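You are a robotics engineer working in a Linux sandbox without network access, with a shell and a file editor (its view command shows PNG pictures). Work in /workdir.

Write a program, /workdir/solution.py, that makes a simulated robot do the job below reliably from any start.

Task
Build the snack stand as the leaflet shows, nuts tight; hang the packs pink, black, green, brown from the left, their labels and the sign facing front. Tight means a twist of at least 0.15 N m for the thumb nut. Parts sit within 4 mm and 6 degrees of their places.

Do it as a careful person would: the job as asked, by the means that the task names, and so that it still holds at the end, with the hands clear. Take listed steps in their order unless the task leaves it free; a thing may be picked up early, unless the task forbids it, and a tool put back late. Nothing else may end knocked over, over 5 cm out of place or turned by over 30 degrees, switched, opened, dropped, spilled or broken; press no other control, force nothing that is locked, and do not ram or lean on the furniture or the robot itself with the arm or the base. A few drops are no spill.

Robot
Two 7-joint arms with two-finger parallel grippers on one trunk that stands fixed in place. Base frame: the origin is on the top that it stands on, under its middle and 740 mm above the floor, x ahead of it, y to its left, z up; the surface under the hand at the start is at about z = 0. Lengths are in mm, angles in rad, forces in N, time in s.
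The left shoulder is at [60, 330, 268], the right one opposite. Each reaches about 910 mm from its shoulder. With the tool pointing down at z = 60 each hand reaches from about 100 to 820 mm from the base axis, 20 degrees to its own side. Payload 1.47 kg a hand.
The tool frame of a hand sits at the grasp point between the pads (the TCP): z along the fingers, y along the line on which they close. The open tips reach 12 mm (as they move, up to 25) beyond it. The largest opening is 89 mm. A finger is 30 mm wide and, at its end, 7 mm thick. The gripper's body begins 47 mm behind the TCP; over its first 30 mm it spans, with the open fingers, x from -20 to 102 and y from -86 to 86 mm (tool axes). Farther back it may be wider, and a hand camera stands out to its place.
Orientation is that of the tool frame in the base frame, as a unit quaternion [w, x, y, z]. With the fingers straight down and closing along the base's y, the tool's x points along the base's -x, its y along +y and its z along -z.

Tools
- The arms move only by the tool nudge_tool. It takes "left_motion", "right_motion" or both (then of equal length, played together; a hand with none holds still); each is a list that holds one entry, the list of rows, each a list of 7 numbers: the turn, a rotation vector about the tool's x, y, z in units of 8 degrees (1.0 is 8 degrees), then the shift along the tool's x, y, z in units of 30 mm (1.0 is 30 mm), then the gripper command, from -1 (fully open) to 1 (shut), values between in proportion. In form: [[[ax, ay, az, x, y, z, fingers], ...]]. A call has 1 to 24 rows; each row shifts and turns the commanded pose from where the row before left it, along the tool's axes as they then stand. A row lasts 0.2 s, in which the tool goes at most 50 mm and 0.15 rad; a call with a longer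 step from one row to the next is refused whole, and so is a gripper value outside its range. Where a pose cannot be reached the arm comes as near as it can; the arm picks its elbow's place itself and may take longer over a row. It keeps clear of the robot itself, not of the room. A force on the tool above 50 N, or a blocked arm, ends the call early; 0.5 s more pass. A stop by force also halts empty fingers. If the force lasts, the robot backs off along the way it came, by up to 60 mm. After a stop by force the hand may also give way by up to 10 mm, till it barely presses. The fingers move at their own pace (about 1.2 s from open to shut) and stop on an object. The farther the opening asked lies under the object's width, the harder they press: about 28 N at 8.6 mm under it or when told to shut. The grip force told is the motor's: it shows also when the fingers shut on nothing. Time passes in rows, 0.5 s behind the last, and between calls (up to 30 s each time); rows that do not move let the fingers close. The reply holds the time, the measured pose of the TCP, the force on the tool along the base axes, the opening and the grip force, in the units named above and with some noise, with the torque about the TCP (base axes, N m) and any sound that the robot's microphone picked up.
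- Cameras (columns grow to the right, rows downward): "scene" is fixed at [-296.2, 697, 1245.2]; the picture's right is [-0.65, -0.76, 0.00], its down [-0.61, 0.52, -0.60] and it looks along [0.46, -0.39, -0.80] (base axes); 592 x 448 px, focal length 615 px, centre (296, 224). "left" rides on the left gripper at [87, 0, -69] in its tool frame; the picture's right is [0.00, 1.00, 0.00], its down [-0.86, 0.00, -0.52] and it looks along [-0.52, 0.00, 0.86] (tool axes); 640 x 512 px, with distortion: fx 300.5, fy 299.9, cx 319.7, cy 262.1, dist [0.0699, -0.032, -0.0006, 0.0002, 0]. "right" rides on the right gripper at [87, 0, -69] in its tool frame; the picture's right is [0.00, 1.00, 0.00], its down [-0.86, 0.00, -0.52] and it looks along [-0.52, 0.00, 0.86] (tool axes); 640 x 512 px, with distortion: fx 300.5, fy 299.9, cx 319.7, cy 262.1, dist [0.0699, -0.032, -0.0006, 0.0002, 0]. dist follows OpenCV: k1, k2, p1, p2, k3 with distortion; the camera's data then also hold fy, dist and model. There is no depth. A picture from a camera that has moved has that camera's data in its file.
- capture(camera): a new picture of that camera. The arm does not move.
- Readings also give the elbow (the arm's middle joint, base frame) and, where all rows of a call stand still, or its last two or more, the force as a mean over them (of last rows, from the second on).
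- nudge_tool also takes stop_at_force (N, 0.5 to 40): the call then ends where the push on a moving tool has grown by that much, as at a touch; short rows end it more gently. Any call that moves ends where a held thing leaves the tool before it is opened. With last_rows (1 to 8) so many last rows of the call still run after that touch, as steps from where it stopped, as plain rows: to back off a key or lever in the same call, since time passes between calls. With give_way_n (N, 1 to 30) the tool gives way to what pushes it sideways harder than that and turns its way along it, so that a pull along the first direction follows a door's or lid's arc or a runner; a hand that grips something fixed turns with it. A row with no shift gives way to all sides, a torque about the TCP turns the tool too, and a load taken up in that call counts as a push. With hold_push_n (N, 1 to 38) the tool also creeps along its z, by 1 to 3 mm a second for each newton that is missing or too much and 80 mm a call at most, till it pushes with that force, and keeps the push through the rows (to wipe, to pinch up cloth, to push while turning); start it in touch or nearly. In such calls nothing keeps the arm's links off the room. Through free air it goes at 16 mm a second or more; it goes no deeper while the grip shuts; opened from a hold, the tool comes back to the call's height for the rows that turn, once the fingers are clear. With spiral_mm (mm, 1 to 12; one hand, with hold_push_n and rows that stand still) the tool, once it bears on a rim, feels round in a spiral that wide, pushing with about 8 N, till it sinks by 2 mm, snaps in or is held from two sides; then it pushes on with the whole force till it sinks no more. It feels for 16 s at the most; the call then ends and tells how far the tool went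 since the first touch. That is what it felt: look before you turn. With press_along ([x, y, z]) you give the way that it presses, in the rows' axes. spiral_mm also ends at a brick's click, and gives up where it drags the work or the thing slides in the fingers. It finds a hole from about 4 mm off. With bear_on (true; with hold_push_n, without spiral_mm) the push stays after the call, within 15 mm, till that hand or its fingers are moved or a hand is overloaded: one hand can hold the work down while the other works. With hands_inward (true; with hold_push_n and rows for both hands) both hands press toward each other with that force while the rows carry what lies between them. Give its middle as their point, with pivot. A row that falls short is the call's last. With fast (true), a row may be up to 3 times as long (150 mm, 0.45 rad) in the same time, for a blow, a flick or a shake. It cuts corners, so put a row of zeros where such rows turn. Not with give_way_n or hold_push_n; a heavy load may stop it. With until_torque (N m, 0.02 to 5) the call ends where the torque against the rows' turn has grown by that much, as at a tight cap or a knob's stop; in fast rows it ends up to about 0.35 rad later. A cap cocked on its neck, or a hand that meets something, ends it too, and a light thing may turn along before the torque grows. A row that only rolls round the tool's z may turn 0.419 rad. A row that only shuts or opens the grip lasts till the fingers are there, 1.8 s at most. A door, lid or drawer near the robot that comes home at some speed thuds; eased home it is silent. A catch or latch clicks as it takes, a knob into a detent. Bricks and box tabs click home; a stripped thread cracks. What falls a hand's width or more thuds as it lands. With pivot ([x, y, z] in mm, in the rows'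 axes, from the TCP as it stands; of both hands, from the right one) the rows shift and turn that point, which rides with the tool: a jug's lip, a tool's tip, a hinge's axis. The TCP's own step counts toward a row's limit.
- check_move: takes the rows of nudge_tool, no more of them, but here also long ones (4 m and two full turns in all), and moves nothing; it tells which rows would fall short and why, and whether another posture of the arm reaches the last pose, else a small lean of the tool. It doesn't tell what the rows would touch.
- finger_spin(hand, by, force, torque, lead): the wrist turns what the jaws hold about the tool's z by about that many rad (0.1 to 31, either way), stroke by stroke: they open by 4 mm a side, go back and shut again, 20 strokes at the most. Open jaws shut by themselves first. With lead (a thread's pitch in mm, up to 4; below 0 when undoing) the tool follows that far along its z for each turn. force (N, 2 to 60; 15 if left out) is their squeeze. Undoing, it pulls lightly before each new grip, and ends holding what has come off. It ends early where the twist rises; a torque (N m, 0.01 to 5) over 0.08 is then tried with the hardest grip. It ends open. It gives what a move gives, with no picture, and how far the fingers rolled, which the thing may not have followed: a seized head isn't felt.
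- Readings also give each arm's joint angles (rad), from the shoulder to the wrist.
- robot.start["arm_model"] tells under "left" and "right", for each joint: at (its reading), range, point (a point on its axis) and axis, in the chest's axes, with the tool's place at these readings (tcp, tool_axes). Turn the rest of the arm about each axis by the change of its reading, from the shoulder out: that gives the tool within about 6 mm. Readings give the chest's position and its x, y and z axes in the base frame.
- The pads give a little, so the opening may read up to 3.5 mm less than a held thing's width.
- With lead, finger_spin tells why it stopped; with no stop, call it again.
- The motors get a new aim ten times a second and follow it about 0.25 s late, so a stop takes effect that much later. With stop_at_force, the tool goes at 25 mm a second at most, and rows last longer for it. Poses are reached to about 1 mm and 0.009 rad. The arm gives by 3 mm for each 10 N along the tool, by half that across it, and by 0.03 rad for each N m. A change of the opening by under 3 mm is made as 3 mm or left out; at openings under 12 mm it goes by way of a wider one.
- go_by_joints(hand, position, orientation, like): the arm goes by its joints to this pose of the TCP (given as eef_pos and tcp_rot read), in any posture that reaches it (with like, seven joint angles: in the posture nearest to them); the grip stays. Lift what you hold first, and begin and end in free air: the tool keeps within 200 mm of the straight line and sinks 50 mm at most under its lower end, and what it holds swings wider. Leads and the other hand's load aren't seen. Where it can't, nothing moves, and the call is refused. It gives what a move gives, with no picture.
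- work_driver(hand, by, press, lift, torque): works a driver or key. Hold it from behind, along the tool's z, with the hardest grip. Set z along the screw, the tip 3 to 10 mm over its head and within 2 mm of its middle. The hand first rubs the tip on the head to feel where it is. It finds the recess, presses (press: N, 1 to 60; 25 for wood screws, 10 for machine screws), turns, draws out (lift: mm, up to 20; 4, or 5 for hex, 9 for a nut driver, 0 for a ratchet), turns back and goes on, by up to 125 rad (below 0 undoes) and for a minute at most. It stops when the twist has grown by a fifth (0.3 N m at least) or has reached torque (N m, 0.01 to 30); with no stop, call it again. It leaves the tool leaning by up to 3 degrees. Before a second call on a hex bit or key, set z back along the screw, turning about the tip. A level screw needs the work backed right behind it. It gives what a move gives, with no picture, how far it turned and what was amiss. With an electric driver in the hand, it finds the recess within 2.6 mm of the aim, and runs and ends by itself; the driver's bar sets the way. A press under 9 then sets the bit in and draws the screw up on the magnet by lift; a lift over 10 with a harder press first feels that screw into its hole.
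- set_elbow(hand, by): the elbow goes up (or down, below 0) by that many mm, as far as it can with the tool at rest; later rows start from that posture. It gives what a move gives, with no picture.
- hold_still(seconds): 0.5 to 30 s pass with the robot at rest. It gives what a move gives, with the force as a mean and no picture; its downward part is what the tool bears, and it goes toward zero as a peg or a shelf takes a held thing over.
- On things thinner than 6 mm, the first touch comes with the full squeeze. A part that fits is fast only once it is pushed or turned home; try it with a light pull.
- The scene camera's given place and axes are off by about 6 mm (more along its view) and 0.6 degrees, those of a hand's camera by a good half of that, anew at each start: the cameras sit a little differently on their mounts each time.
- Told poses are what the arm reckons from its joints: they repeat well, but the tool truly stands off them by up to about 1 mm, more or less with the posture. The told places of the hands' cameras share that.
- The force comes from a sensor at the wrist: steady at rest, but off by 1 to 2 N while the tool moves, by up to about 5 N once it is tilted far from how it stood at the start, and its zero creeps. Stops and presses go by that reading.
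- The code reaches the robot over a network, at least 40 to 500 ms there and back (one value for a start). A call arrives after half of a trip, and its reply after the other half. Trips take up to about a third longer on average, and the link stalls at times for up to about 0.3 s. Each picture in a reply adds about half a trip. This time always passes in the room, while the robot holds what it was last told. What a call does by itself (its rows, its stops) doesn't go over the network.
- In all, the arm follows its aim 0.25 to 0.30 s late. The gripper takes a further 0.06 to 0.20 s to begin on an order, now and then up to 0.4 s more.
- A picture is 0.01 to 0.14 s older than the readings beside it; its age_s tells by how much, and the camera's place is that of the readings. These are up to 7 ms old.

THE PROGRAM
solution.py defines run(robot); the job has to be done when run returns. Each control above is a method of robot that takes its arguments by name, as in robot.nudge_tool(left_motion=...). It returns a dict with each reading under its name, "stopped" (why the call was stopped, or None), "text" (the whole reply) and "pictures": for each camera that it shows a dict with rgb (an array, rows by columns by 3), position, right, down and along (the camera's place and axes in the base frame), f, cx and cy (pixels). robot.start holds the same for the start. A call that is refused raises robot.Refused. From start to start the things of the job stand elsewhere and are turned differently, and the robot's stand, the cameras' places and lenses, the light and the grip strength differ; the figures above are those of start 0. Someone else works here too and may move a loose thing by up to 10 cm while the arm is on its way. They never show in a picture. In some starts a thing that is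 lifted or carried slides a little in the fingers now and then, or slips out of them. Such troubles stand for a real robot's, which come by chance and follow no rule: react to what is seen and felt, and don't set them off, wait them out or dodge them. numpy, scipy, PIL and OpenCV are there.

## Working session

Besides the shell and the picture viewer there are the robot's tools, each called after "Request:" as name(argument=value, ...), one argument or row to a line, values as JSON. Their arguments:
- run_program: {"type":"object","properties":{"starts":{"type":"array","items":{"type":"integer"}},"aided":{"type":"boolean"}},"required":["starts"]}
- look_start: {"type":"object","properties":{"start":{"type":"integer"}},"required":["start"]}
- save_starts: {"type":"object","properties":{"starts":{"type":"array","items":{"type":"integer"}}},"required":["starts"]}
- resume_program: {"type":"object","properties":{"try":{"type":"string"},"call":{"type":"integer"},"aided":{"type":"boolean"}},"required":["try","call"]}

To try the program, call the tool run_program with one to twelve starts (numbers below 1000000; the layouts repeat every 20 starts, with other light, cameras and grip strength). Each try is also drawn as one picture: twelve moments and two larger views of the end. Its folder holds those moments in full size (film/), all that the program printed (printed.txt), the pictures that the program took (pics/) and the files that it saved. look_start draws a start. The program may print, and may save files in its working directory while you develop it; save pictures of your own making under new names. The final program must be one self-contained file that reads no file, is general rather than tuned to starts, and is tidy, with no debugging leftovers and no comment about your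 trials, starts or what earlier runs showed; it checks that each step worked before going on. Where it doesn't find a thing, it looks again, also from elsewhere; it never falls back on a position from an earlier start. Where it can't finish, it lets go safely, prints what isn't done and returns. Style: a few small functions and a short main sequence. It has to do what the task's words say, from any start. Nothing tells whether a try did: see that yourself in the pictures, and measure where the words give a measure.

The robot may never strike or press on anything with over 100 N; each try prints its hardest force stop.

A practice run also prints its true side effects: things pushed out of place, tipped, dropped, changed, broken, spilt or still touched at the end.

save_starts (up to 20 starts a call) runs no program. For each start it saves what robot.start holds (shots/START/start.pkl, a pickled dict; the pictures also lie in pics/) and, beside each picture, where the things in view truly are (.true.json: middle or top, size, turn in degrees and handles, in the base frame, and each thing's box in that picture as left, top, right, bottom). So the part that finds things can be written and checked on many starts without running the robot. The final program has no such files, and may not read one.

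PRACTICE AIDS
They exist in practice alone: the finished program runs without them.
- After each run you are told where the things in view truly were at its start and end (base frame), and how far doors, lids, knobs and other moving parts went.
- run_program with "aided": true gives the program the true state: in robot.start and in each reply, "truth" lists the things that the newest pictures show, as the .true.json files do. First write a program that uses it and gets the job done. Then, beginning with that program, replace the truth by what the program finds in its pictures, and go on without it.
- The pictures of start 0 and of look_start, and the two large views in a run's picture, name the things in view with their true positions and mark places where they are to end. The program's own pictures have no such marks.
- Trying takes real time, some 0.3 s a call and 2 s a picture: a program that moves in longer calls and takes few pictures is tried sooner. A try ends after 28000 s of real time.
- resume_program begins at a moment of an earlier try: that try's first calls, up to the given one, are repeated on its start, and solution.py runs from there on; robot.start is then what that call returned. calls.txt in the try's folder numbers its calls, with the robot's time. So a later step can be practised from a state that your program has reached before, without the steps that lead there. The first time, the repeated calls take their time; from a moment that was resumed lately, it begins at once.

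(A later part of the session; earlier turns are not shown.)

```bash
cd /workdir && cat src/i_job.py; cat tmp/drops.py; cat tmp/leaned.py
```

```text
# ---------------------------------------------------------------- the job

STANDING = (2.5, 1.5, 0.3, 0.05, 0.5, 0.4)
POST_GRASPS = [(abs(wrap(yaw)) / 200, 16.0, grasp_at((0, 0, 143), 16, yaw, pitch) @ shift(z=-back))
               for yaw in range(0, 360, 30) for pitch, back in ((0, 0), (-15, 0), (15, 0), (-30, 0), (-45, 0), (-45, 5))]
NUT_GRASPS = pinches(6, (3.5, 5.5), 25.6, range(0, 360, 20), range(-36, 37, 12)) + [
    (4.0, 25.6, grasp_at(6 * Z, 25.6, yaw, pitch * side) @ shift(aside * side, 0, depth))  # to its rim, and from there
    for yaw in range(0, 360, 20) for side in (1, -1) for pitch, aside, depth in ((135, -12, 1.5), (45, 0, -0.7))]
HOOK_GRASPS = (pinches(24, (7, 6.5), 16.6, (0, 180), range(-135, 136, 15))
               + pinches(23, (8, 7.5), 14.6, (90, -90), range(-135, 136, 15), [7.9])
               + [(cost + 5, *grasp) for cost, *grasp in pinches(11, (7, 8), 16.6, (0, 180), (-135, 135))])  # upside down
SNATCHES = pinches(2, (6, 6), 14, [0], range(-55, 56, 11))
HOOK_WAYS = [shift(z=2 + 3 * (lie[2, 2] > 0.5)) @ lie for lie in HOOK_LIES]
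NUT_WAYS = dither(shift(z=2), 7, 7, 9) + [flat(2 * Z, yaw) @ ON_RIM for yaw in range(0, 180, 30)]
PACK_WAYS = [flat(136.5 * Z, yaw) for yaw in range(-45, 46, 15)]
PACK_GRASPS = [(0.5 + side / 2 + (7 - depth) / 2, 3.0,
                shift(0, 25 * side, -depth) @ turn(X, -lean * side) @ grasp_at((0, 0, 0), 3, yaw))
               for side in (1, -1) for lean in range(0, 41, 5) for yaw in (90, -90) for depth in (7, 3, -1)]
PACK_LIES = [[way @ shift(-90, 0, 17) @ turn(Y, tilt) @ inv(POUCH) for tilt in (94, 82)] for way in BOTH_WAYS]
POUCH_GRASPS = [(abs(up) / 20, 89 - SPARE, POUCH @ turn(Z, yaw) @ grasp_at((side * high, 0, up), 89, 0, side * pitch))
                for up in (5, -10, 25) for yaw in (0, 180) for side in (1, -1)
                for pitch, high in ((45, 3), (55, 1), (70, -2), (90, -6), (110, -2))]


class Job:
    """The two arms and all that stands around them."""

    def __init__(self, robot):
        self.base = Part("base", BASE, [20], (380, 470), BOTH_WAYS)
        self.board = Part("parts board", BOARD, [4], (240, 320), [way @ turn(Z, 90) @ shift(112) for way in BOTH_WAYS])
        self.rail = Part("rail", RAIL, [30], (360, 470), [shift(0, y, 14) @ way for y in (0, -20, 20) for way in BOTH_WAYS])
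        self.sign = Part("sign", SIGN, [85], (250, 440), dither(shift(z=5), 0, 15, 7), (15, 15, 0.1, 0.01, 3, 5))
        self.leaflet = Part("leaflet", LEAFLET, [10], (400, 650), [shift(x, y, 6) @ turn(Y, 30) for x in (-95, -70)
                                                                   for y in (-60, -40, -20, 0)], (20, 20, 1, 1, 2, 3))
        self.posts = [Part("post", POST, grasps=POST_GRASPS, slide=24) for _ in SOCKETS]
        self.nuts = [Part("thumb nut", NUT, [12], (16, 40), NUT_WAYS, (6, 6, 3, 8, 8, 1), NUT_GRASPS) for _ in HOLES]
        self.hooks = [Part("hook", HOOK, [10, 20, 30], (8, 38), HOOK_WAYS, (8, 8, 8, 15, 15, 15), HOOK_GRASPS)
                      for _ in NOTCHES]
        self.packs = [Part(paint + " pack", pack_shape(paint), [143], (55, 100), PACK_WAYS, (8, 8, 1, 1, 1, 8), PACK_GRASPS)
                      for paint in PACK_PAINTS]
        self.side_wall = Thing("side wall", [(None, [box(-500, 900, -400, 0, 0, 1200)])])
        self.clutter = Thing("clutter", [(None, [box(130, 680, -700, 700, -300, 0)])], shift(z=202))
        self.walls = Thing("walls", WALLS, np.eye(4))
        self.room = [self.walls, self.side_wall, self.clutter, self.base, self.board, self.rail, self.sign,
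                     self.leaflet, *self.posts, *self.nuts, *self.hooks, *self.packs]
        self.parts = [*self.posts, self.rail, *self.nuts, *self.hooks, *self.packs, self.sign]
        self.letdowns, self.slots, self.surveys = [], [], 0
        self.troubles, reading = (Failed, robot.Refused), dict(robot.start)
        self.left, self.right = self.arms = [Arm(robot, side, reading, self.room) for side in ("left", "right")]
        self.left.other, self.right.other = self.right, self.left
        self.side_wall.rest = shift(y=wall_foot(Picture(reading["pictures"]["right"], self.right.pose[:3, 3], 89, MOUNT)))


def lettering(sign, pictures):
    """How strongly print shows on the sign's front, in the picture that has the best view of it."""
    row, found = apply(sign.rest, [[(-2, y, z) for z in range(52, 75, 3)] for y in range(-90, 91)]), []
    for picture in pictures:
        pixels = picture.pixels(row)
        if apply(inv(sign.rest), picture.pose[:3, 3])[0] < -50 and sample(mask_of(picture, "orange"), pixels)[..., 1].all():
            bright = sample(picture.even, pixels).mean((1, 2))
            found.append(np.std(bright[5:] - bright[:-5]) / bright.mean())
    return max(found, default=np.inf)


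def search(job, parts):
    """Takes one set of pictures of the table after the other till each of the parts has a place. Gives the last set."""
    for _ in range(4):
        job.surveys += 1
        pictures = overview(job.left, 25 * job.surveys - 25) + overview(job.right, 25 * job.surveys - 25)
        parts = [part for part in parts if not part.fitted and not part.spot(pictures) and part.rest is None]
        if not parts:
            return pictures
    raise Failed(f"the {parts[0].name} is not to be seen")


def tray_views(job, pictures):
    """Close pictures of the packs, wherever the wide ones show their paints."""
    for turned in (0, 50, -30, 90):
        spots = [spot[:3, 3] for pack in job.packs if not pack.fitted for spot in pack.spots(pictures)
                 if spot[1, 3] < job.base.rest[1, 3] - 230]
        if spots:
            middle = np.mean(spots, 0) + 130 * Z
            yield look(job.right, middle, 280 + turned, 40, turned + np.array([180, 0, 150, 30, -150, -30]))
        pictures = overview(job.right, turned + 15)
        yield pictures


def spot_fallen(job, pack, pictures):
    """Takes a pack's pose from the pictures if they show it lying. Its pouch is likelier on the side of its last place."""
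    def merit(found):
        return found[1] - norm(((found[0] - pack.rest) @ POUCH)[:2, 3]) / 1000

    spots = [spot for spot in blobs(pictures, "lit " + pack.shape[0][0], [10, 28], pack.lengths)
             if norm((spot - pack.rest)[:2, 3]) < 350
             and all(part.distance(spot[:3, 3]) > 16 for part in (job.base, job.sign))]
    fits = [best_fit(pack, [spot @ lie for lie in lies], pictures, (2, 8, 8, 8, 5, 3), POUCH)
            for spot in spots for lies in PACK_LIES]
    pose, score = max(fits + [(pack.rest, 0.0)], key=merit)
    note(pack.name, "fallen", pose, score)
    if score > 0.48:
        pack.rest = pose @ turn(Z, np.degrees(np.arctan(pose[2, 1] / pose[2, 0])))
    return score > 0.48


def find_packs(job, pictures):
    """Finds the loose packs, standing or fallen. One that is not to be seen keeps its place, if it has one."""
    missing, views = [pack for pack in job.packs if not pack.fitted], tray_views(job, pictures)
    while missing and (pictures := next(views, None)) is not None:
        missing = [pack for pack in missing if not pack.spot(pictures, 0.6)
                   and (pack.rest is None or not spot_fallen(job, pack, pictures))]
    park(job.right)
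    if any(pack.rest is None for pack in missing):
        raise Failed("a pack is not to be seen")
    job.slots = job.slots or [pack.rest[:3, 3] for pack in job.packs]


def survey(job):
    """Finds the parts on the table. What is built goes with the base, and what has two like faces keeps its front."""
    before, job.clutter.rest = job.base.rest, shift(z=202)
    fronts = {part: part.rest for part in (job.sign, *job.packs) if part.rest is not None}
    pictures = search(job, (job.base, job.board, job.rail, job.sign, job.leaflet))
    if job.sign not in fronts and lettering(job.sign, pictures) < 0.06:
        job.sign.rest = job.sign.rest @ turn(Z, 180)
    if before is not None and norm((job.base.rest - before)[:3, 3]) > 5:
        for part in (part for part in job.parts if part.fitted):
            part.rest = job.base.rest @ inv(before) @ part.rest
    for post, stand in zip(job.posts, POST_STANDS):
        post.rest = post.rest if post.fitted else job.board.rest @ stand
    round_up(job, pictures)
    find_packs(job, pictures[-3:])
    for part in (part for part, pose in fronts.items() if pose[:3, 1] @ part.rest[:3, 1] < 0):
        part.rest = part.rest @ turn(Z, 180)
    job.clutter.rest = shift(z=58)


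# ---------------------------------------------------------------- posts, rail and sign

def set_post(job, post, place):
    arm, socket = job.left, Part("socket", SOCKET)
    socket.rest = job.base.rest @ place
    if not post.grips:
        post.check(look(arm, apply(post.rest, (0, 0, 170)), 200, 25, (-90, 0, 90)), (2, 2, 0.5, 1, 1, 0.1))
        goals = [flat(socket.rest[:3, 3] + 15 * Z, yaw) for yaw in sorted(range(-180, 180, 30), key=abs)]
        if not (plan := plan_grasp(arm, post, goals, rise=95)):
            raise Failed("there is no room to grasp the post")
        grasp, width, post.goal = plan
        take(post, {arm: grasp}, width, 32, (1, 1, 0.3, 0.5, 0.5, 0.1), [shift(z=95)])
        carry(post, shift(z=95) @ post.pose, 8)
    bring(post, [shift(z=45) @ post.goal @ turn(Z, yaw) for yaw in (0, -30, 30)], shift(z=-90))
    regard(arm, post)
    carry(post, flat(post.goal[:3, 3], yaw_of(post.pose)), 5, stop_at_force=5)
    socket.check(regard(arm, post), (3, 3, 0.1, 0.1, 0.1, 0.1))
    goal = enter(post, dither(flat(socket.rest[:3, 3] - 7 * Z, yaw_of(post.pose)), 0.8, 0.8), 7)
    press_home(post, shift(z=-23) @ goal, 8)
    let_go(post, 30)
    verify(post, flat(socket.rest[:3, 3] - 30 * Z), [arm], (1, 1, 1, 0.5, 0.5, 0.1), (4, 4, 3, 3, 3, 9))


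def lift_long(job, part, seat, height, width):
    """Takes the rail or the sign in both hands, the right way round, and holds it just behind and over its seat."""
    sides = np.sign(seat[1, 1]) * np.array([1, -1])
    grasps = {arm: grasp_at((0, 95 * side, height), width, -90 * side) for arm, side in zip(job.arms, sides)}
    aside, slack = seat @ shift(32, 0, 34), (3, 3, 0.3, 0.03, 2, 1)
    if not part.grips:
        raised = shift(z=215 - part.rest[2, 3]) @ part.rest
        if part.rest[1, 1] * seat[1, 1] > 0:
            take(part, grasps, width, 14, slack, [inv(part.rest) @ pose for pose in (raised, aside)])
        else:
            take(part, {job.left: grasps[job.left]}, width, 14, slack, [inv(part.rest) @ raised])
        carry(part, shift(z=32) @ part.pose, 4)
        carry(part, shift(z=215 - part.pose[2, 3]) @ part.pose)
    if len(part.grips) == 1:
        free = next(arm for arm in job.arms if arm not in part.grips)
        park(free)
        meeting = shift(30, 0, 30) @ aside
        bring(part, [meeting], inv(meeting) @ seat)
        regard(free.other, part, [free.other.capture()] + look(free, part.middle, 300, 45, (0, 180, 30, -30, 150, -150), 1))
        park(free)
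        carry(part, meeting)
        take(part, {free: grasps[free]}, width, 14, slack, [inv(meeting) @ seat])
    carry(part, shift(z=max(0, (aside - part.pose)[2, 3])) @ part.pose)
    carry(part, aside)


def bridge(job, part, seat, half, depth, marks, step):
    """Lowers a long part by that depth into a seat at each of its ends, the left one first. Gives its pose there.

    For each hand, a mark is a part that shows where the seat is, the seat's point on it and how far that part may be off."""
    def spanning(left, right, at, side):
        along = unit(left - right) * facing
        back = unit(np.cross(along, Z))
        return frame(np.c_[back, along, np.cross(back, along)], at - side * facing * half * along)

    def near(point, x, y):
        return [pose[:3, 3] for pose in dither(frame(seat[:3, :3], point), x, y, 21)]

    facing, views, rims = np.sign(seat[1, 1]), regard_together(part), []
    for arm, (mark, point, slack) in zip(job.arms, marks):
        mark.check(views[arm], slack)
        rims.append(apply(mark.rest, point))
    for k, (arm, side) in enumerate(zip(job.arms, (1, -1))):
        end = (0, side * facing * half, 0)
        rims[k] = np.r_[(rims[k] + apply(actual(part), end) - apply(actual(part, arm), end))[:2], seat[2, 3] + depth]
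    (left, right), inward = rims, 0 if step[1] else 3
    note("rims", left, right, norm(left - right))
    slanted = [spanning(left, right + 9 * Z, end - 7 * Z, 1) @ shift(y=-inward * facing) for end in near(left, *step)]
    goal = enter(part, slanted, 7)
    left = apply(goal, (0, facing * half, -9))
    goal = enter(part, [spanning(left, end - 7 * Z, end - 7 * Z, -1) for end in near(right, step[0], 1.0)], 7)
    seat = flat(np.r_[goal[:2, 3], seat[2, 3]], yaw_of(goal))
    carry(part, shift(z=depth - 16) @ seat, 2, stop_at_force=8)
    press_home(part, seat, 8)
    return seat


def set_rail(job, rail):
    seat = job.base.rest @ shift(22.5, 0, 178)
    lift_long(job, rail, seat, 16.5, 5.8)
    posts = sorted(job.posts, key=lambda post: -post.rest[1, 3])
    marks = [(post, (0, 0, 193), (1.5, 1.5, 0.2, 0.7, 0.7, 0.1)) for post in posts]
    seat = bridge(job, rail, seat, 190, 21, marks, (1.2, 1.2))
    let_go(rail, 20)
    verify(rail, seat, job.arms, (2, 2, 2, 0.5, 2, 0.5), (4, 4, 3, 1, 6, 2))


def set_sign(job, sign):
    """Sets the sign in the clips, leaning on their backs. Once there it stays: the loose stand would come up with it."""
    seat = job.rail.rest @ SLOT
    if sign.grips or norm((sign.rest - seat)[:3, 3]) > 20:
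        park(*(arm for arm in job.arms if not sign.grips))
        lift_long(job, sign, seat, 72, 4)
        ends = [apply(SLOT, (0, 161 * side * np.sign(seat[1, 1]), 22)) for side in (1, -1)]
        seat = bridge(job, sign, seat, 161, 22, [(job.rail, end, STANDING) for end in ends], (0.6, 0))
        carry(sign, sign.pose @ turn(Y, 3), 2, stop_at_force=4)
        let_go(sign, 20)
    verify(sign, seat @ turn(Y, 1.5), job.arms, (0.2, 1, 0.2, 0.03, 2, 0.05), (4, 4, 3, 1, 6, 2))
# offline: whole set_hook / set_nut (with retries) from dropped poses, stubbed vision. ./py tmp/drops.py real|over|hook|nut a b
import sys; sys.path.insert(0,'tmp')
import real as RR, cover as CV
src=open('dry.py').read(); exec(src[:src.index('want=')].replace("F.how+='' if r[2]=='seat' else f'{r[2][0]}{r[3]}'","F.how+=f' {r[0].side[0]}:{r[2]}{r[3] or str()}'"))
def go(tag,job,part,step,arg):
    global F
    F=Fake(job); F.W=0; F.part=part; F.views=[]; F.how=''; t0=time.time()
    for a in job.arms: a.robot=F; F.put(a,a.joints); a.aim=a.pose; a.asked=36
    for k in range(7):
        try: step(job,part,arg); res='OK'; break
        except Failed as e:
            res=f'FAILED {e}'; F.how+=' !'
            if "no room" in str(e): break
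            if not part.grips: F.W=0; park(*job.arms); continue
            carry(part,shift(z=45)@part.pose,4)
    if res=='OK':
        try: park(*job.arms)
        except Failed as e: res+=' NOPARK'
    print(tag,res,F.how,F.worst,f'{time.time()-t0:.0f}s',flush=True)
mode,a,b=sys.argv[1],int(sys.argv[2]),int(sys.argv[3])
if mode=='real':
    for k,(run,job,part) in enumerate(RR.real()):
        if a<=k<b:
            K=job.hooks if part in job.hooks else job.nuts; n=sum(p.fitted for p in K); K[n].rest,part.rest=part.rest,K[n].rest if K[n] is not part else part.rest
            go(run+' '+part.name,job,K[n],*((set_hook,NOTCHES[n]) if K is job.hooks else (set_nut,HOLES[n])))
else:
  for seed in (range(a,b) if len(sys.argv)==4 else map(int,sys.argv[2:])):
    rng=np.random.default_rng(seed); st=seed%20; job,part,n=CV.scene(st,rng,'hook' if mode=='hook' else 'nut'); h=1
    if mode=='over':
        h=seed//20%2; part=job.nuts[h]
        for p,H in zip(job.nuts,HOLES): p.rest=job.rail.rest@H@shift(z=8 if p is part else 14); p.fitted=True
    tag=f'{seed} {(part.middle-job.base.rest[:3,3]).round()} abs{part.middle[:2].round()}'
    go(tag,job,part,*((set_hook,NOTCHES[n]) if mode=='hook' else (set_nut,HOLES[h])))
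import re
from devlib import *
for run in ['057_start105','057_start109','057_start111','057_start114','057_start119','056_start106']:
    L=open(f'runs/{run}/log.txt').read().split('\n')
    for i,l in enumerate(L):
        if 'thumb nut in hand' in l and any('rail check' in x for x in L[i:i+4]):
            n=next(int(m.group(1)) for x in L[i::-1] if (m:=re.search(r'#(\d+) picture',x)))
            p=loadj(run,n); job=p.job; out=[]
            T=p.r['truth']; T=T['things'] if isinstance(T,dict) else T
            for j in range(i,min(i+60,len(L))):
                if 'PRINT' in L[j] or 'picture' in L[j]: break
                if '* enter' in L[j]:
                    at=np.array(re.search(r'p\[([^\]]*)\]',L[j-1]).group(1).split(),float); tool=frame(p.r['aim'][:3,:3],at)
                    B=placed(tool,hand_balls(25.6)); g=clearance([job.rail],B); out.append((float(L[j].split()[-1]),round(float(g.min()),1)))
            if out: print(run[-3:],n,p.r['side'][0],p.r['aim'][:3,2].round(2),out[:5],out[-1], apply(inv(job.rail.rest),B[g.argmin(),:3]).round(),hand_balls(25.6)[g.argmin()].round())
```

```bash
cd /workdir && grep -n "NUT_LIES\|ON_RIM\|HOOK_LIES =" -A2 src/*.py | head -40; cat src/g_find.py; cat tmp/ed.py; cat dryall; nproc
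```

```text
src/g_find.py:9:HOOK_LIES = [turn(Z, yaw) @ shift(z=height) @ lie @ shift(z=-15.3) for yaw in range(0, 360, 30) for lie, height in (
src/g_find.py-10-    (np.eye(4), 15.3), (turn(X, 90), 8.3), (turn(X, -90), 8.3), (turn(Y, 90), 7.3), (turn(X, 180), 15.3))]
src/g_find.py:11:ON_RIM = shift(z=12.8) @ turn(Y, 90) @ shift(z=-6)
src/g_find.py:12:AT_EDGES = [flat((x, 58 * side, 0), -90 * side) @ ON_RIM for x in (0, 10, -10) for side in (1, -1)]
src/g_find.py:13:NUT_LIES = [lie @ turn(Z, spin) for lie in (np.eye(4), OVERTURNED, *AT_EDGES) for spin in range(0, 360, 20)]
src/g_find.py-14-OVERVIEWS = {"left": (((320, 170), 20), ((330, 280), 130), ((330, 290), -90)),
src/g_find.py-15-             "right": (((330, -60), 0), ((330, -280), -90), ((350, -220), 180))}
--
src/i_job.py:16:NUT_WAYS = dither(shift(z=2), 7, 7, 9) + [flat(2 * Z, yaw) @ ON_RIM for yaw in range(0, 180, 30)]
src/i_job.py-17-PACK_WAYS = [flat(136.5 * Z, yaw) for yaw in range(-45, 46, 15)]
src/i_job.py-18-PACK_GRASPS = [(0.5 + side / 2 + (7 - depth) / 2, 3.0,
--
src/j_small.py:158:        fetch(job, nut, job.nuts, [job.rail.rest @ hole @ flat(14 * Z, yaw) for yaw in range(0, 360, 20)], NUT_LIES)
src/j_small.py-159-    pictures = offer(nut, nut.goal)
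src/j_small.py-160-    job.rail.check(pictures, STANDING)


# ---------------------------------------------------------------- finding the parts

LEVEL = (15, 15, 0.03, 0.01, 0.01, 5)
AROUND = (-90, 90, 0, 180, -135, 135, -45, 45)
ANY_OPENING = np.vstack([hand_balls(opening) for opening in (0, 30, 60, 89)])
BOTH_WAYS = (np.eye(4), turn(Z, 180))
HOOK_LIES = [turn(Z, yaw) @ shift(z=height) @ lie @ shift(z=-15.3) for yaw in range(0, 360, 30) for lie, height in (
    (np.eye(4), 15.3), (turn(X, 90), 8.3), (turn(X, -90), 8.3), (turn(Y, 90), 7.3), (turn(X, 180), 15.3))]
ON_RIM = shift(z=12.8) @ turn(Y, 90) @ shift(z=-6)
AT_EDGES = [flat((x, 58 * side, 0), -90 * side) @ ON_RIM for x in (0, 10, -10) for side in (1, -1)]
NUT_LIES = [lie @ turn(Z, spin) for lie in (np.eye(4), OVERTURNED, *AT_EDGES) for spin in range(0, 360, 20)]
OVERVIEWS = {"left": (((320, 170), 20), ((330, 280), 130), ((330, 290), -90)),
             "right": (((330, -60), 0), ((330, -280), -90), ((350, -220), 180))}


class Part(Thing):
    """A thing to look for: at which heights and how long its paint shows, and the ways in which it may lie there.

    slide tells by how many mm and degrees it may shift in the fingers and still be held."""

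    def __init__(self, name, shape, heights=(), lengths=(0, 0), ways=(), slack=LEVEL, grasps=(), slide=12):
        super().__init__(name, shape)
        self.heights, self.lengths, self.ways, self.slack, self.slide = heights, lengths, ways, slack, slide
        self.grasps, self.origin, self.goal, self.misses, self.score = grasps, None, None, [], 0.0
        corners = np.vstack([solid.corners for solid in shape[0][1]])
        self.core = (corners.min(0) + corners.max(0)) / 2

    @property
    def middle(self):
        return apply(self.pose, self.core)

    def spots(self, pictures, share=0.52):
        return blobs(pictures, self.shape[0][0], self.heights, self.lengths, share)

    def spot(self, pictures, least=0.48):
        """Takes its pose from the pictures, if they show it, and tells whether they do."""
        for share in (0.52, 0.3):
            guesses = [spot @ way for spot in self.spots(pictures, share) for way in self.ways]
            guesses += [] if self.rest is None else [self.rest]
            pose, score = best_fit(self, guesses, pictures, self.slack)
            note(self.name, "spot", len(guesses), pose, score)
            if score > least:
                rivals = [pose @ inv(self.ways[0]) @ way for way in self.ways[:2]]
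                self.rest, _ = best_fit(self, rivals, pictures, self.slack)
                return True
        return False

    def check(self, pictures, slack, about=np.eye(4)):
        """Refines its pose from the pictures, which have to show it where it was."""
        pose, score = fit(self, self.rest, pictures, slack, about, (10, 6, 4, 2.5, 2))
        note(self.name, "check", pose, score, untwist(inv(self.rest) @ pose))
        if score < 0.42:
            raise Failed(f"the {self.name} is not where it was")
        self.rest = pose


def wall_foot(picture):
    """The y, on the safe side, at which the table's tint gives way to that of the wall on the right."""
    ys = np.arange(-500.0, -800, -3)
    pixels = picture.pixels([[(x, y, 0) for y in ys] for x in range(300, 660, 5)])
    red, _, blue = sample(picture.even + 0.01, pixels).T
    warmth, free = red / blue, sample(mask_of(picture, "white"), pixels).T[1]
    votes = ((warmth[4:] - warmth[:-4] > 0.08) * free[4:] * free[:-4]).sum(1)
    return ys[2 + np.convolve(votes, np.ones(3), "same").argmax()] + 14 if votes.max() > 10 else -530.0


def look(arm, target, distance=230.0, lean=25.0, yaws=AROUND, count=2):
    """Pictures of the target from different sides; from farther off and lower down where the arm can't get so near."""
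    taken = {}
    for (farther, lower_down), yaw in itertools.product(((0, 0), (60, 15)), yaws):
        pose = viewing(target, distance + farther, yaw, lean + lower_down)
        if len(taken) < count and all(abs(wrap(yaw - other)) > 80 for other in taken) \
                and clearance(arm.room, placed(pose, ANY_OPENING)).min() > 8 and arm.travel(pose):
            taken[yaw] = arm.capture()
    return list(taken.values())


def park(*arms):
    """Takes arms out of the way. One that is hemmed in waits for the other."""
    def parked(arm):
        side = np.sign(arm.chain.points[0][1])
        pose = pointing((160, 330 * side, 600), -120 * side)
        return norm((arm.aim - pose)[:3, 3]) < 10 or arm.travel(pose)

    for arm in arms:
        if not (parked(arm) or arm.other.asked > 0 and parked(arm.other) and parked(arm)):
            raise Failed(f"the {arm.side} arm finds no free way back")


def overview(arm, turned=0.0):
    """Pictures of the arm's half of the table. The first ones also tell how the camera sits on the hand."""
    arm.grip(89)
    pictures = [picture for (x, y), yaw in OVERVIEWS[arm.side] for picture in look(
        arm, (x, y, 0), 470, 0, yaw + turned + np.array([0, 30, -30, 60, -60]), 1)]
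    if arm.mount is MOUNT and len(pictures) > 1:
        arm.grip(14)
        arm.mount = calibrate([pictures[-1], arm.capture()], pictures)
        arm.grip(89)
    park(arm)
    return pictures
import sys
def sub(f,a,b,n=1):
    p='/workdir/src/'+f+('' if f.endswith('.py') else '.py'); s=open(p).read()
    assert s.count(a)>=1,(f,a[:60]); assert n==0 or s.count(a)==n,(f,a[:60],s.count(a))
    open(p,'w').write(s.replace(a,b))
def between(f,start,end,b):
    p='/workdir/src/'+f+('' if f.endswith('.py') else '.py'); s=open(p).read(); i=s.index(start); j=s.index(end,i) if end else len(s)
    open(p,'w').write(s[:i]+b+s[j:])
#!/bin/bash
cd /workdir; ./py dry.py $1 0 1 2 3 4 5 6 7 8 9 > tmp/dry_0.txt 2>&1 & ./py dry.py $1 10 11 12 13 14 15 16 17 18 19 > tmp/dry_1.txt 2>&1; wait; cat tmp/dry_0.txt tmp/dry_1.txt
2
```

```bash
cd /workdir && cat src/e_fit.py src/d_arm.py
```

```text
# ---------------------------------------------------------------- finding things in pictures

PAINTS = {  # the tint that falls at its outline; its ranges of red / green, blue / green and brightness (the table: 1)
    "red": ((2, -4, 2), (2.3, 30), (0.5, 2.2), (0.15, 1.2)),
    "pink": ((2.5, -5, 2.5), (1.9, 3.3), (1.05, 1.6), (0.35, 1.1)),
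    "green": ((-2, 4, -3), (0.2, 0.7), (0.1, 0.6), (0.25, 1.0)),
    "brown": ((0, -1.5, -2.5), (1.35, 1.85), (0.45, 0.75), (0.25, 0.56)),
    "black": ((-1.5, -1.5, -1.5), (0.85, 1.3), (0.72, 1.2), (0.0, 0.33)),
    "dark": ((-1.5, -1.5, -1.5), (0.85, 1.25), (0.75, 1.2), (0.0, 0.6)),
    "teak": ((4, -1, -3), (1.33, 1.7), (0.52, 0.82), (0.5, 1.2)),
    "pine": ((3, 0, -3), (1.12, 1.32), (0.55, 0.85), (0.6, 1.8)),
    "orange": ((3, -1, -4), (1.45, 2.0), (0.1, 0.52), (0.45, 1.4)),
    "white": ((0, 0, 3), (0.9, 1.1), (0.88, 1.1), (1.28, 3.0)),
    "light": ((1, 1, 1),),
    "any": (None,),
}
PACK_PAINTS = ("pink", "black", "green", "brown")
PAINTS.update({"lit " + paint: (*PAINTS[paint][:3], np.multiply(PAINTS[paint][3], 1.35)) for paint in PACK_PAINTS})


def mask_of(picture, paint):
    """Two layers: the pixels of that paint, and those that the fingers and the fitted parts leave free."""
    if paint not in picture.masks:
        smooth = cv2.GaussianBlur(picture.even, (0, 0), 0.8) + 0.01
        values = (smooth[..., 0] / smooth[..., 1], smooth[..., 2] / smooth[..., 1], smooth.mean(2))
        mask = np.all([(low < value) & (value < high) for value, (low, high) in zip(values, PAINTS[paint][1:])], 0)
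        free = cv2.copyMakeBorder(np.ones(np.subtract(mask.shape, 2), np.uint8), 1, 1, 1, 1, cv2.BORDER_CONSTANT)
        covers = [apply(picture.tool, solid.corners) for solid in finger_solids(picture.opening)[1:]]
        covers += [apply(pose, solid.corners) for thing, pose, solids in picture.screens if thing and thing.fitted
                   for solid in solids if apply(inv(picture.pose) @ pose, solid.corners)[:, 2].min() > 50]
        for corners in covers:
            hull = cv2.convexHull(picture.pixels(corners).round().astype(np.int32))
            cv2.fillConvexPoly(free, hull, 0)
            cv2.polylines(free, [hull], True, 0, 5)
        picture.masks[paint] = np.dstack([mask * free, free]).astype(np.float32)
    return picture.masks[paint]


def painted(thing, pose, pictures):
    """The share of the thing's body at which, for that pose, the pictures have its paint."""
    paint, solids = thing.shape[0]
    points = apply(pose, np.vstack([(2 * solid.corners + solid.middle) / 3 for solid in solids]))
    found, free = sum((sample(mask_of(picture, paint), picture.pixels(points)).sum(0) for picture in pictures), np.zeros(2))
    return found / max(free, 1)


TABLE = np.dstack(np.meshgrid(np.arange(60.0, 680, 2), np.arange(-700.0, 700, 2), indexing="ij"))


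def blobs(pictures, paint, heights, lengths, share=0.52):
    """Poses on the table, y along the length, where that share of the pictures has a patch of the paint at such a height.

    Small things may touch each other, so their overlong patches give several poses."""
    plan, small = np.zeros(TABLE.shape[:2], np.uint8), lengths[0] < 40
    for height in heights:
        points = np.dstack([TABLE, np.full(TABLE.shape[:2], height)])
        votes = sum((sample(mask_of(picture, paint), picture.pixels(points)) for picture in pictures), 0 * TABLE)
        plan |= votes[..., 0] > np.maximum(share * votes[..., 1], 0.8)
    plan, found = cv2.morphologyEx(plan, cv2.MORPH_CLOSE, np.ones((3, 3) if small else (9, 9))), []
    for contour in cv2.findContours(plan, cv2.RETR_EXTERNAL, cv2.CHAIN_APPROX_NONE)[0]:
        (x, y), size, angle = cv2.minAreaRect(TABLE[contour[:, 0, 1], contour[:, 0, 0]].astype(np.float32))
        if lengths[0] < max(size) < lengths[1] * (2.5 if small else 1):
            middle, more = flat((x, y, 0), (angle + 90 * (size[0] > size[1]) + 90) % 180 - 90), int(max(size) / lengths[1])
            found += [middle @ shift(y=k * (max(size) / 2 - 12) / max(more, 1)) for k in range(-more, more + 1)]
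    return found


def visible_outline(thing, pose, picture, spacing):
    """For each paint of the thing, the points of its outline (own frame) that show, and their normals in the picture."""
    eye = apply(inv(pose), picture.pose[:3, 3])
    spacing *= max(min(norm(solid.corners - eye).min() for solid in thing.solids), 80) / picture.focal[0]
    for paint, solids in (entry for entry in thing.shape if entry[0]):
        points, outward = (np.vstack(column) for column in zip(*(solid.outline(eye, spacing) for solid in solids)))
        beside, far = points + outward * norm(points - eye)[:, None] / picture.focal[0], norm(points - eye)
        world, pixels = apply(pose, beside), picture.pixels(apply(pose, points))
        rays = unit(world - picture.pose[:3, 3])
        shows = (rays @ picture.pose[:3, 2] > 0.58) & (np.abs(pixels - (320, 256)) < (312, 248)).all(1)
        for solid in thing.solids:
            shows &= solid.entry(eye, beside) > (1e6 if solid in solids else 1 - 2.5 / far)
        for owner, place, screens in picture.screens if shows.any() else ():
            back = inv(place)
            start = apply(back, picture.pose[:3, 3])
            for solid in () if owner and owner.name == thing.name else screens:
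                way = place[:3, :3] @ (solid.middle - start)
                if (rays @ way).max() ** 2 > way @ way - solid.radius ** 2:
                    shows &= solid.entry(start, apply(back, world)) > 1 - 2 / far
        if shows.any():
            along = unit(picture.pixels(apply(pose, points + np.cross(outward, unit(points - eye)))) - pixels)
            across = picture.pixels(world) - pixels
            yield paint, points[shows], unit(across - along * (across * along).sum(1, keepdims=True))[shows]


def fit(thing, prior, pictures, slack, about=np.eye(4), reaches=(6, 4, 2.5, 2), spacing=3.0):
    """The pose near the prior whose outline matches the pictures, and the share of the outline that is then found.

    slack tells how far the prior may be off (mm, degrees), along and about the axes of a frame on the thing."""
    def changed(six):
        return prior @ about @ twist(six) @ inv(about)

    change, score = np.zeros(7), 0.0
    firmness = np.diag(1 / np.r_[slack, 0.3] ** 2)
    for reach in reaches:
        pose, slopes, gaps, weights = changed(change), [], [], []
        nearby = [changed(change + 0.05 * step) for step in np.eye(7)[:6]]
        for picture in pictures:
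            for paint, points, normals in visible_outline(thing, pose, picture, spacing):
                pixels = picture.pixels(apply(pose, points))
                offsets, steps = find_edges(picture.even, pixels, normals, reach, PAINTS[paint][0])
                moved = picture.pixels([apply(other, points) for other in nearby])
                slopes.append(np.c_[((moved - pixels) * normals).sum(2).T / 0.05, np.ones(len(points))])
                gaps.append(offsets + slopes[-1][:, :6] @ change[:6])
                weights.append(np.clip((steps - 0.15) / 0.6, 0, 1))
        if sum(map(len, gaps)) < 8:
            return prior, 0.0
        slopes, gaps, weights = np.vstack(slopes), np.concatenate(gaps), np.concatenate(weights)
        for scale in np.array([1, 0.6, 0.4, 0.3, 0.3]) * reach:
            trust = weights / (1 + ((gaps - slopes @ change) / scale) ** 2) ** 2
            change = np.linalg.solve((slopes.T * trust) @ slopes + firmness, slopes.T @ (trust * gaps))
        score = (weights * np.exp(-0.5 * (gaps - slopes @ change) ** 2)).sum() / (len(gaps) + 8)
    return changed(change), score


def best_fit(thing, guesses, pictures, slack, about=np.eye(4)):
    """The best of the fits that begin at the guesses."""
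    rough = [fit(thing, guess, pictures, slack, about, (10, 6, 3), 6.0) for guess in guesses]
    fine = [fit(thing, pose, pictures, slack, about) for pose, _ in sorted(rough, key=lambda found: -found[1])[:4]]
    return max(fine + [(np.eye(4), 0.0)], key=lambda found: found[1])


# ---------------------------------------------------------------- moving the arms

class Failed(Exception):
    """A step did not work out."""


class Arm:
    """One arm with its gripper and its camera."""

    def __init__(self, robot, side, reading, room):
        self.robot, self.side, self.reading, self.room = robot, side, reading, room
        self.chain = Chain(reading["arm_model"][side], frame(np.array(reading["chest axes"]).T, reading["chest position"]))
        self.aim, self.asked = self.pose, self.width
        self.mount, self.other, self.narrowest, self.trail = MOUNT, None, -np.inf, []

    @property
    def pose(self):
        w, x, y, z = self.reading[self.side + "_tcp_rot"]
        return frame(Rotation.from_quat([x, y, z, w]).as_matrix(), self.reading[self.side + "_eef_pos"])

    @property
    def here(self):
        """The pose as measured in place and as asked in turn: the wrist's small error of turn outlasts straight moves."""
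        return frame(self.aim[:3, :3], self.pose[:3, 3])

    @property
    def joints(self):
        return np.array(self.reading[self.side + "_joint angles"])

    @property
    def width(self):
        return self.reading[self.side + "_grip_width"]

    @property
    def force(self):
        return np.array(self.reading[self.side + "_ft_force"])

    @property
    def torque(self):
        return np.array(self.reading[self.side + "_wrist_torque"])

    def call(self, control, **arguments):
        """Runs a control of the robot and tells why it stopped, if it did."""
        self.reading.update(getattr(self.robot, control)(**arguments))
        return self.reading["stopped"]

    def feel(self):
        """Notices when the hand has lost what it held."""
        if self.width < self.narrowest:
            self.narrowest = -np.inf
            for thing in (thing for thing in self.room if self in thing.grips):
                thing.rest = thing.pose
                del thing.grips[self]
            raise Failed(f"it slipped from the {self.side} hand")

    def capture(self):
        screens = [(thing, thing.pose, thing.solids) for thing in self.room if thing.pose is not None and thing.shape[0][0]]
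        screens.append((None, self.other.pose, finger_solids(self.other.width)))
        data = self.robot.capture(camera=self.side)["pictures"][self.side]
        return Picture(data, self.pose[:3, 3], self.width, self.mount, screens)

    def move(self, pose, step=30.0, **options):
        return move({self: pose}, step, **options)

    def grip(self, opening):
        """Sets the opening of the empty hand."""
        before = self.asked
        play({self: [(self.aim, opening)]})
        if self.width > opening + 5:
            play({self: [(self.aim, before)]})
            raise Failed(f"something is between the {self.side} fingers")

    def balls(self):
        """The hand and what it holds, also where that may have slid far out, in the tool frame."""
        return np.vstack([placed(shift(z=out) @ part.grips[self], part.balls()) for part in self.room if self in part.grips
                          for out in range(0, part.slide, 20)] + [hand_balls(self.width)])

    def gaps(self, joints):
        """The clearance of each posture to the room, the other arm and the arm's own column and shoulder."""
        balls = self.chain.balls(joints, self.balls())
        other = self.other.chain.balls(self.other.joints[None], self.other.balls())[0]
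        other = other[(other[:, 3] > 5) | (np.arange(len(other)) % 5 == 0)]
        housing = norm(balls[:, WRIST:, :3] - balls[:, :1, :3]) - balls[:, WRIST:, 3] - balls[:, :1, 3] - 16
        return np.min([clearance(self.room, balls[:, 1:]).min(1), housing.min(1), apart(balls[:, WRIST:], self.chain.column),
                       apart(balls, np.vstack([other + (0, 0, 0, 15), self.other.chain.column]))], 0)

    def choices(self, pose, then=(), least_slack=0.04):
        """Postures for the pose, best first, from which the straight moves to the next poses work too."""
        start = joints = self.chain.postures(pose)
        if not len(start):
            return start
        good, slack = self.gaps(start) > 3, self.chain.slack(start)
        for before, after in zip((pose, *then), then):
            for point in between(before, after, stages(before, after, 30.0)):
                joints, reached = self.chain.solve(point, joints)
                slack, good = np.minimum(slack, self.chain.slack(joints)), good & reached
            good &= clearance(self.room, self.chain.balls(joints, np.zeros((0, 4)))[:, 1:]).min(1) > 3
        cost = (np.abs(start[:, 2]) + 0.3 * np.abs(start[:, 4]) + 0.25 * np.abs(start - self.joints).sum(1)
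                + 8 * np.maximum(0, 0.3 - slack))
        order = np.argsort(cost)
        return start[order[(good & (slack > least_slack))[order]]]

    def is_clear(self, start, end, margin, upright):
        """Whether the straight way in joint space is free, and keeps the tool's lean where that is asked."""
        way = np.linspace(start, end, int(np.abs(end - start).max() / 0.05) + 3)
        tools = self.chain.forward(way)[0]
        leans = np.degrees(np.arccos(np.clip(-tools[:, 2, 2], -1, 1)))
        if upright and leans.max() > leans[[0, -1]].max() + 20:
            return False
        from_ends = np.minimum(norm(tools[:, :3, 3] - tools[0, :3, 3]), norm(tools[:, :3, 3] - tools[-1, :3, 3]))
        needed = np.minimum(margin, self.gaps(way[[0, -1]]).min() - 1.5 + 0.15 * from_ends)
        return all((self.gaps(way[k::4]) >= needed[k::4]).all() for k in (2, 0, 1, 3) if k < len(way))

    def raised(self, joints):
        """Some free postures like this one with the hand higher."""
        pose, found = self.chain.forward(joints[None])[0][0], []
        for height in range(60, 301, 60):
            (joints,), (reached,) = self.chain.solve(shift(z=height) @ pose, [joints])
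            if not reached or self.chain.slack(joints) < 0.02:
                break
            found += [joints] if self.gaps(joints[None])[0] > 5 else []
        return found

    def route(self, goal, margin, upright):
        """Postures that lead to the goal through free air, or None.

        Ways are grown from both ends till two of them meet. Failing that, the arm goes back as it came."""
        def clear(start, end):
            return self.is_clear(start, end, margin, upright)

        outward = [[self.joints]] + [[self.joints, up] for up in self.raised(self.joints) if clear(self.joints, up)]
        inward = [[goal]] + [[up, goal] for up in self.raised(goal) if clear(up, goal)]
        for i, j in sorted(np.ndindex(len(outward), len(inward)), key=sum):
            if clear(outward[i][-1], inward[j][0]):
                return outward[i][1:] + inward[j]
        dice = np.random.default_rng(0)
        for spread in np.linspace(0.2, 1, 200):
            first, last = (ways[dice.integers(len(ways))] for ways in (outward, inward))
            via = first[-1] + dice.uniform() * (last[0] - first[-1])
            pose = frame(at=dice.normal(0, 110 * spread, 3)) @ self.chain.forward(via[None])[0][0]
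            (via,), (reached,) = self.chain.solve(pose, [via + dice.normal(0, 0.4 * spread, 7)])
            if reached and self.chain.slack(via) > 0.1 and self.gaps(via[None])[0] > margin:
                there, onward = clear(first[-1], via), clear(via, last[0])
                if there and onward:
                    return first[1:] + [via] + last
                outward += [first + [via]] * there
                inward += [[via] + last] * onward
        back = [self.joints]
        for posture in (posture for posture in self.trail[:-13:-1] if clear(back[-1], posture)):
            back.append(posture)
            if last := next((last for last in inward[:15] if clear(posture, last[0])), None):
                return back[1:] + last
        return None

    def swing(self, goal, pose=None):
        """Goes to a posture by the joints, in legs short enough for the robot to accept them."""
        start = self.joints
        tools, span = self.chain.forward(np.linspace(start, goal, 9))[0], np.abs(goal - start).max()
        bulge = tools[:, :3, 3] - np.linspace(tools[0, :3, 3], tools[-1, :3, 3], 9)
        if pose is None and span < 0.03:
            return
        if norm(bulge).max() < 130 and tools[:, 2, 3].min() > tools[[0, -1], 2, 3].min() - 30:
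            end = tools[-1] if pose is None else pose
            x, y, z, w = map(float, Rotation.from_matrix(end[:3, :3]).as_quat())
            try:
                stopped = self.call("go_by_joints", hand=self.side, position=end[:3, 3].tolist(),
                                    orientation=[w, x, y, z], like=goal.tolist())
            except self.robot.Refused:
                if span < 0.25:
                    raise
            else:
                self.aim = self.pose if stopped else end
                if stopped:
                    raise Failed(stopped)
                self.trail.append(goal)
                return self.feel()
        self.swing((start + goal) / 2)
        self.swing(goal, pose)

    def travel(self, pose, then=(), upright=False):
        """Goes to the pose through free air, in a posture that suits the moves after it. Tells whether it could."""
        for goal in self.choices(pose, then)[:5]:
            legs = self.route(goal, 15.0, upright)
            if legs:
                try:
                    for leg in legs[:-1]:
                        self.swing(leg)
                    self.swing(goal, pose)
                    return True
                except self.robot.Refused:
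                    continue
        return False


def nearest_on(way, pose):
    """The pose on a way of straight pieces that is nearest to this one."""
    found = []
    for start, end in zip(way, way[1:]):
        piece, got = (np.r_[other[:3, 3] - start[:3, 3], untwist(inv(start) @ other)[3:]] for other in (end, pose))
        piece *= np.clip(piece @ got / max(piece @ piece, 1e-6), 0 if found else -20, 1)
        found.append((norm(got - piece), frame(at=piece[:3]) @ start @ twist(np.r_[0, 0, 0, piece[3:]])))
    return min(found, key=lambda entry: entry[0])[1]


def play(motions, **options):
    """Plays each arm's (pose, opening) steps as rows, together. Tells why they stopped, where the options ask for a stop."""
    leader = next(iter(motions))
    for first in range(0, len(motions[leader]), 24):
        ways, rows = {}, {}
        for arm, steps in motions.items():
            poses, openings = zip(*steps[first:first + 24])
            ways[arm], arm.asked = (arm.aim, *poses), openings[-1]
            changes = np.array([untwist(inv(before) @ after) for before, after in zip(ways[arm], poses)])
            fingers = 1 - np.array(openings) / 44.5
            rows[arm.side + "_motion"] = [np.c_[changes[:, 3:] / 8, changes[:, :3] / 30, fingers].tolist()]
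        stopped = leader.call("nudge_tool", **rows, **options)
        for arm, way in ways.items():
            arm.aim = nearest_on(way, arm.pose) if stopped else way[-1]
            off = untwist(inv(arm.aim) @ arm.pose)
            if norm(off[:3]) > 2.5 + 0.5 * norm(arm.force) or norm(off[3:]) > 1.5 + 3 * norm(arm.torque):
                note("re-based", off)
                arm.aim = arm.pose
        for arm in ways:
            arm.feel()
        if stopped and not options:
            raise Failed(stopped)
        if stopped:
            return stopped
    return None


def move(goals, step=30.0, **options):
    """Moves hands straight to their goals, together."""
    count = max(stages(arm.aim, goal, step) for arm, goal in goals.items())
    motions = {arm: [(pose, arm.asked) for pose in between(arm.aim, goal, count)] for arm, goal in goals.items()}
    return play(motions, **options)


def viewing(target, distance, yaw, lean=0.0, above=15.0):
    """The tool pose whose camera sees the target clear of the fingers, along a ray that leans so far from the plumb."""
    pose = pointing((0, 0, 0), yaw, 31.1 - above - lean)
    ray = flat((0, 0, 0), yaw)[:3, :3] @ (np.sin(np.radians(lean)), 0, -np.cos(np.radians(lean)))
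    return frame(pose[:3, :3], np.asarray(target) - distance * ray - apply(pose, MOUNT[:3, 3]))
```

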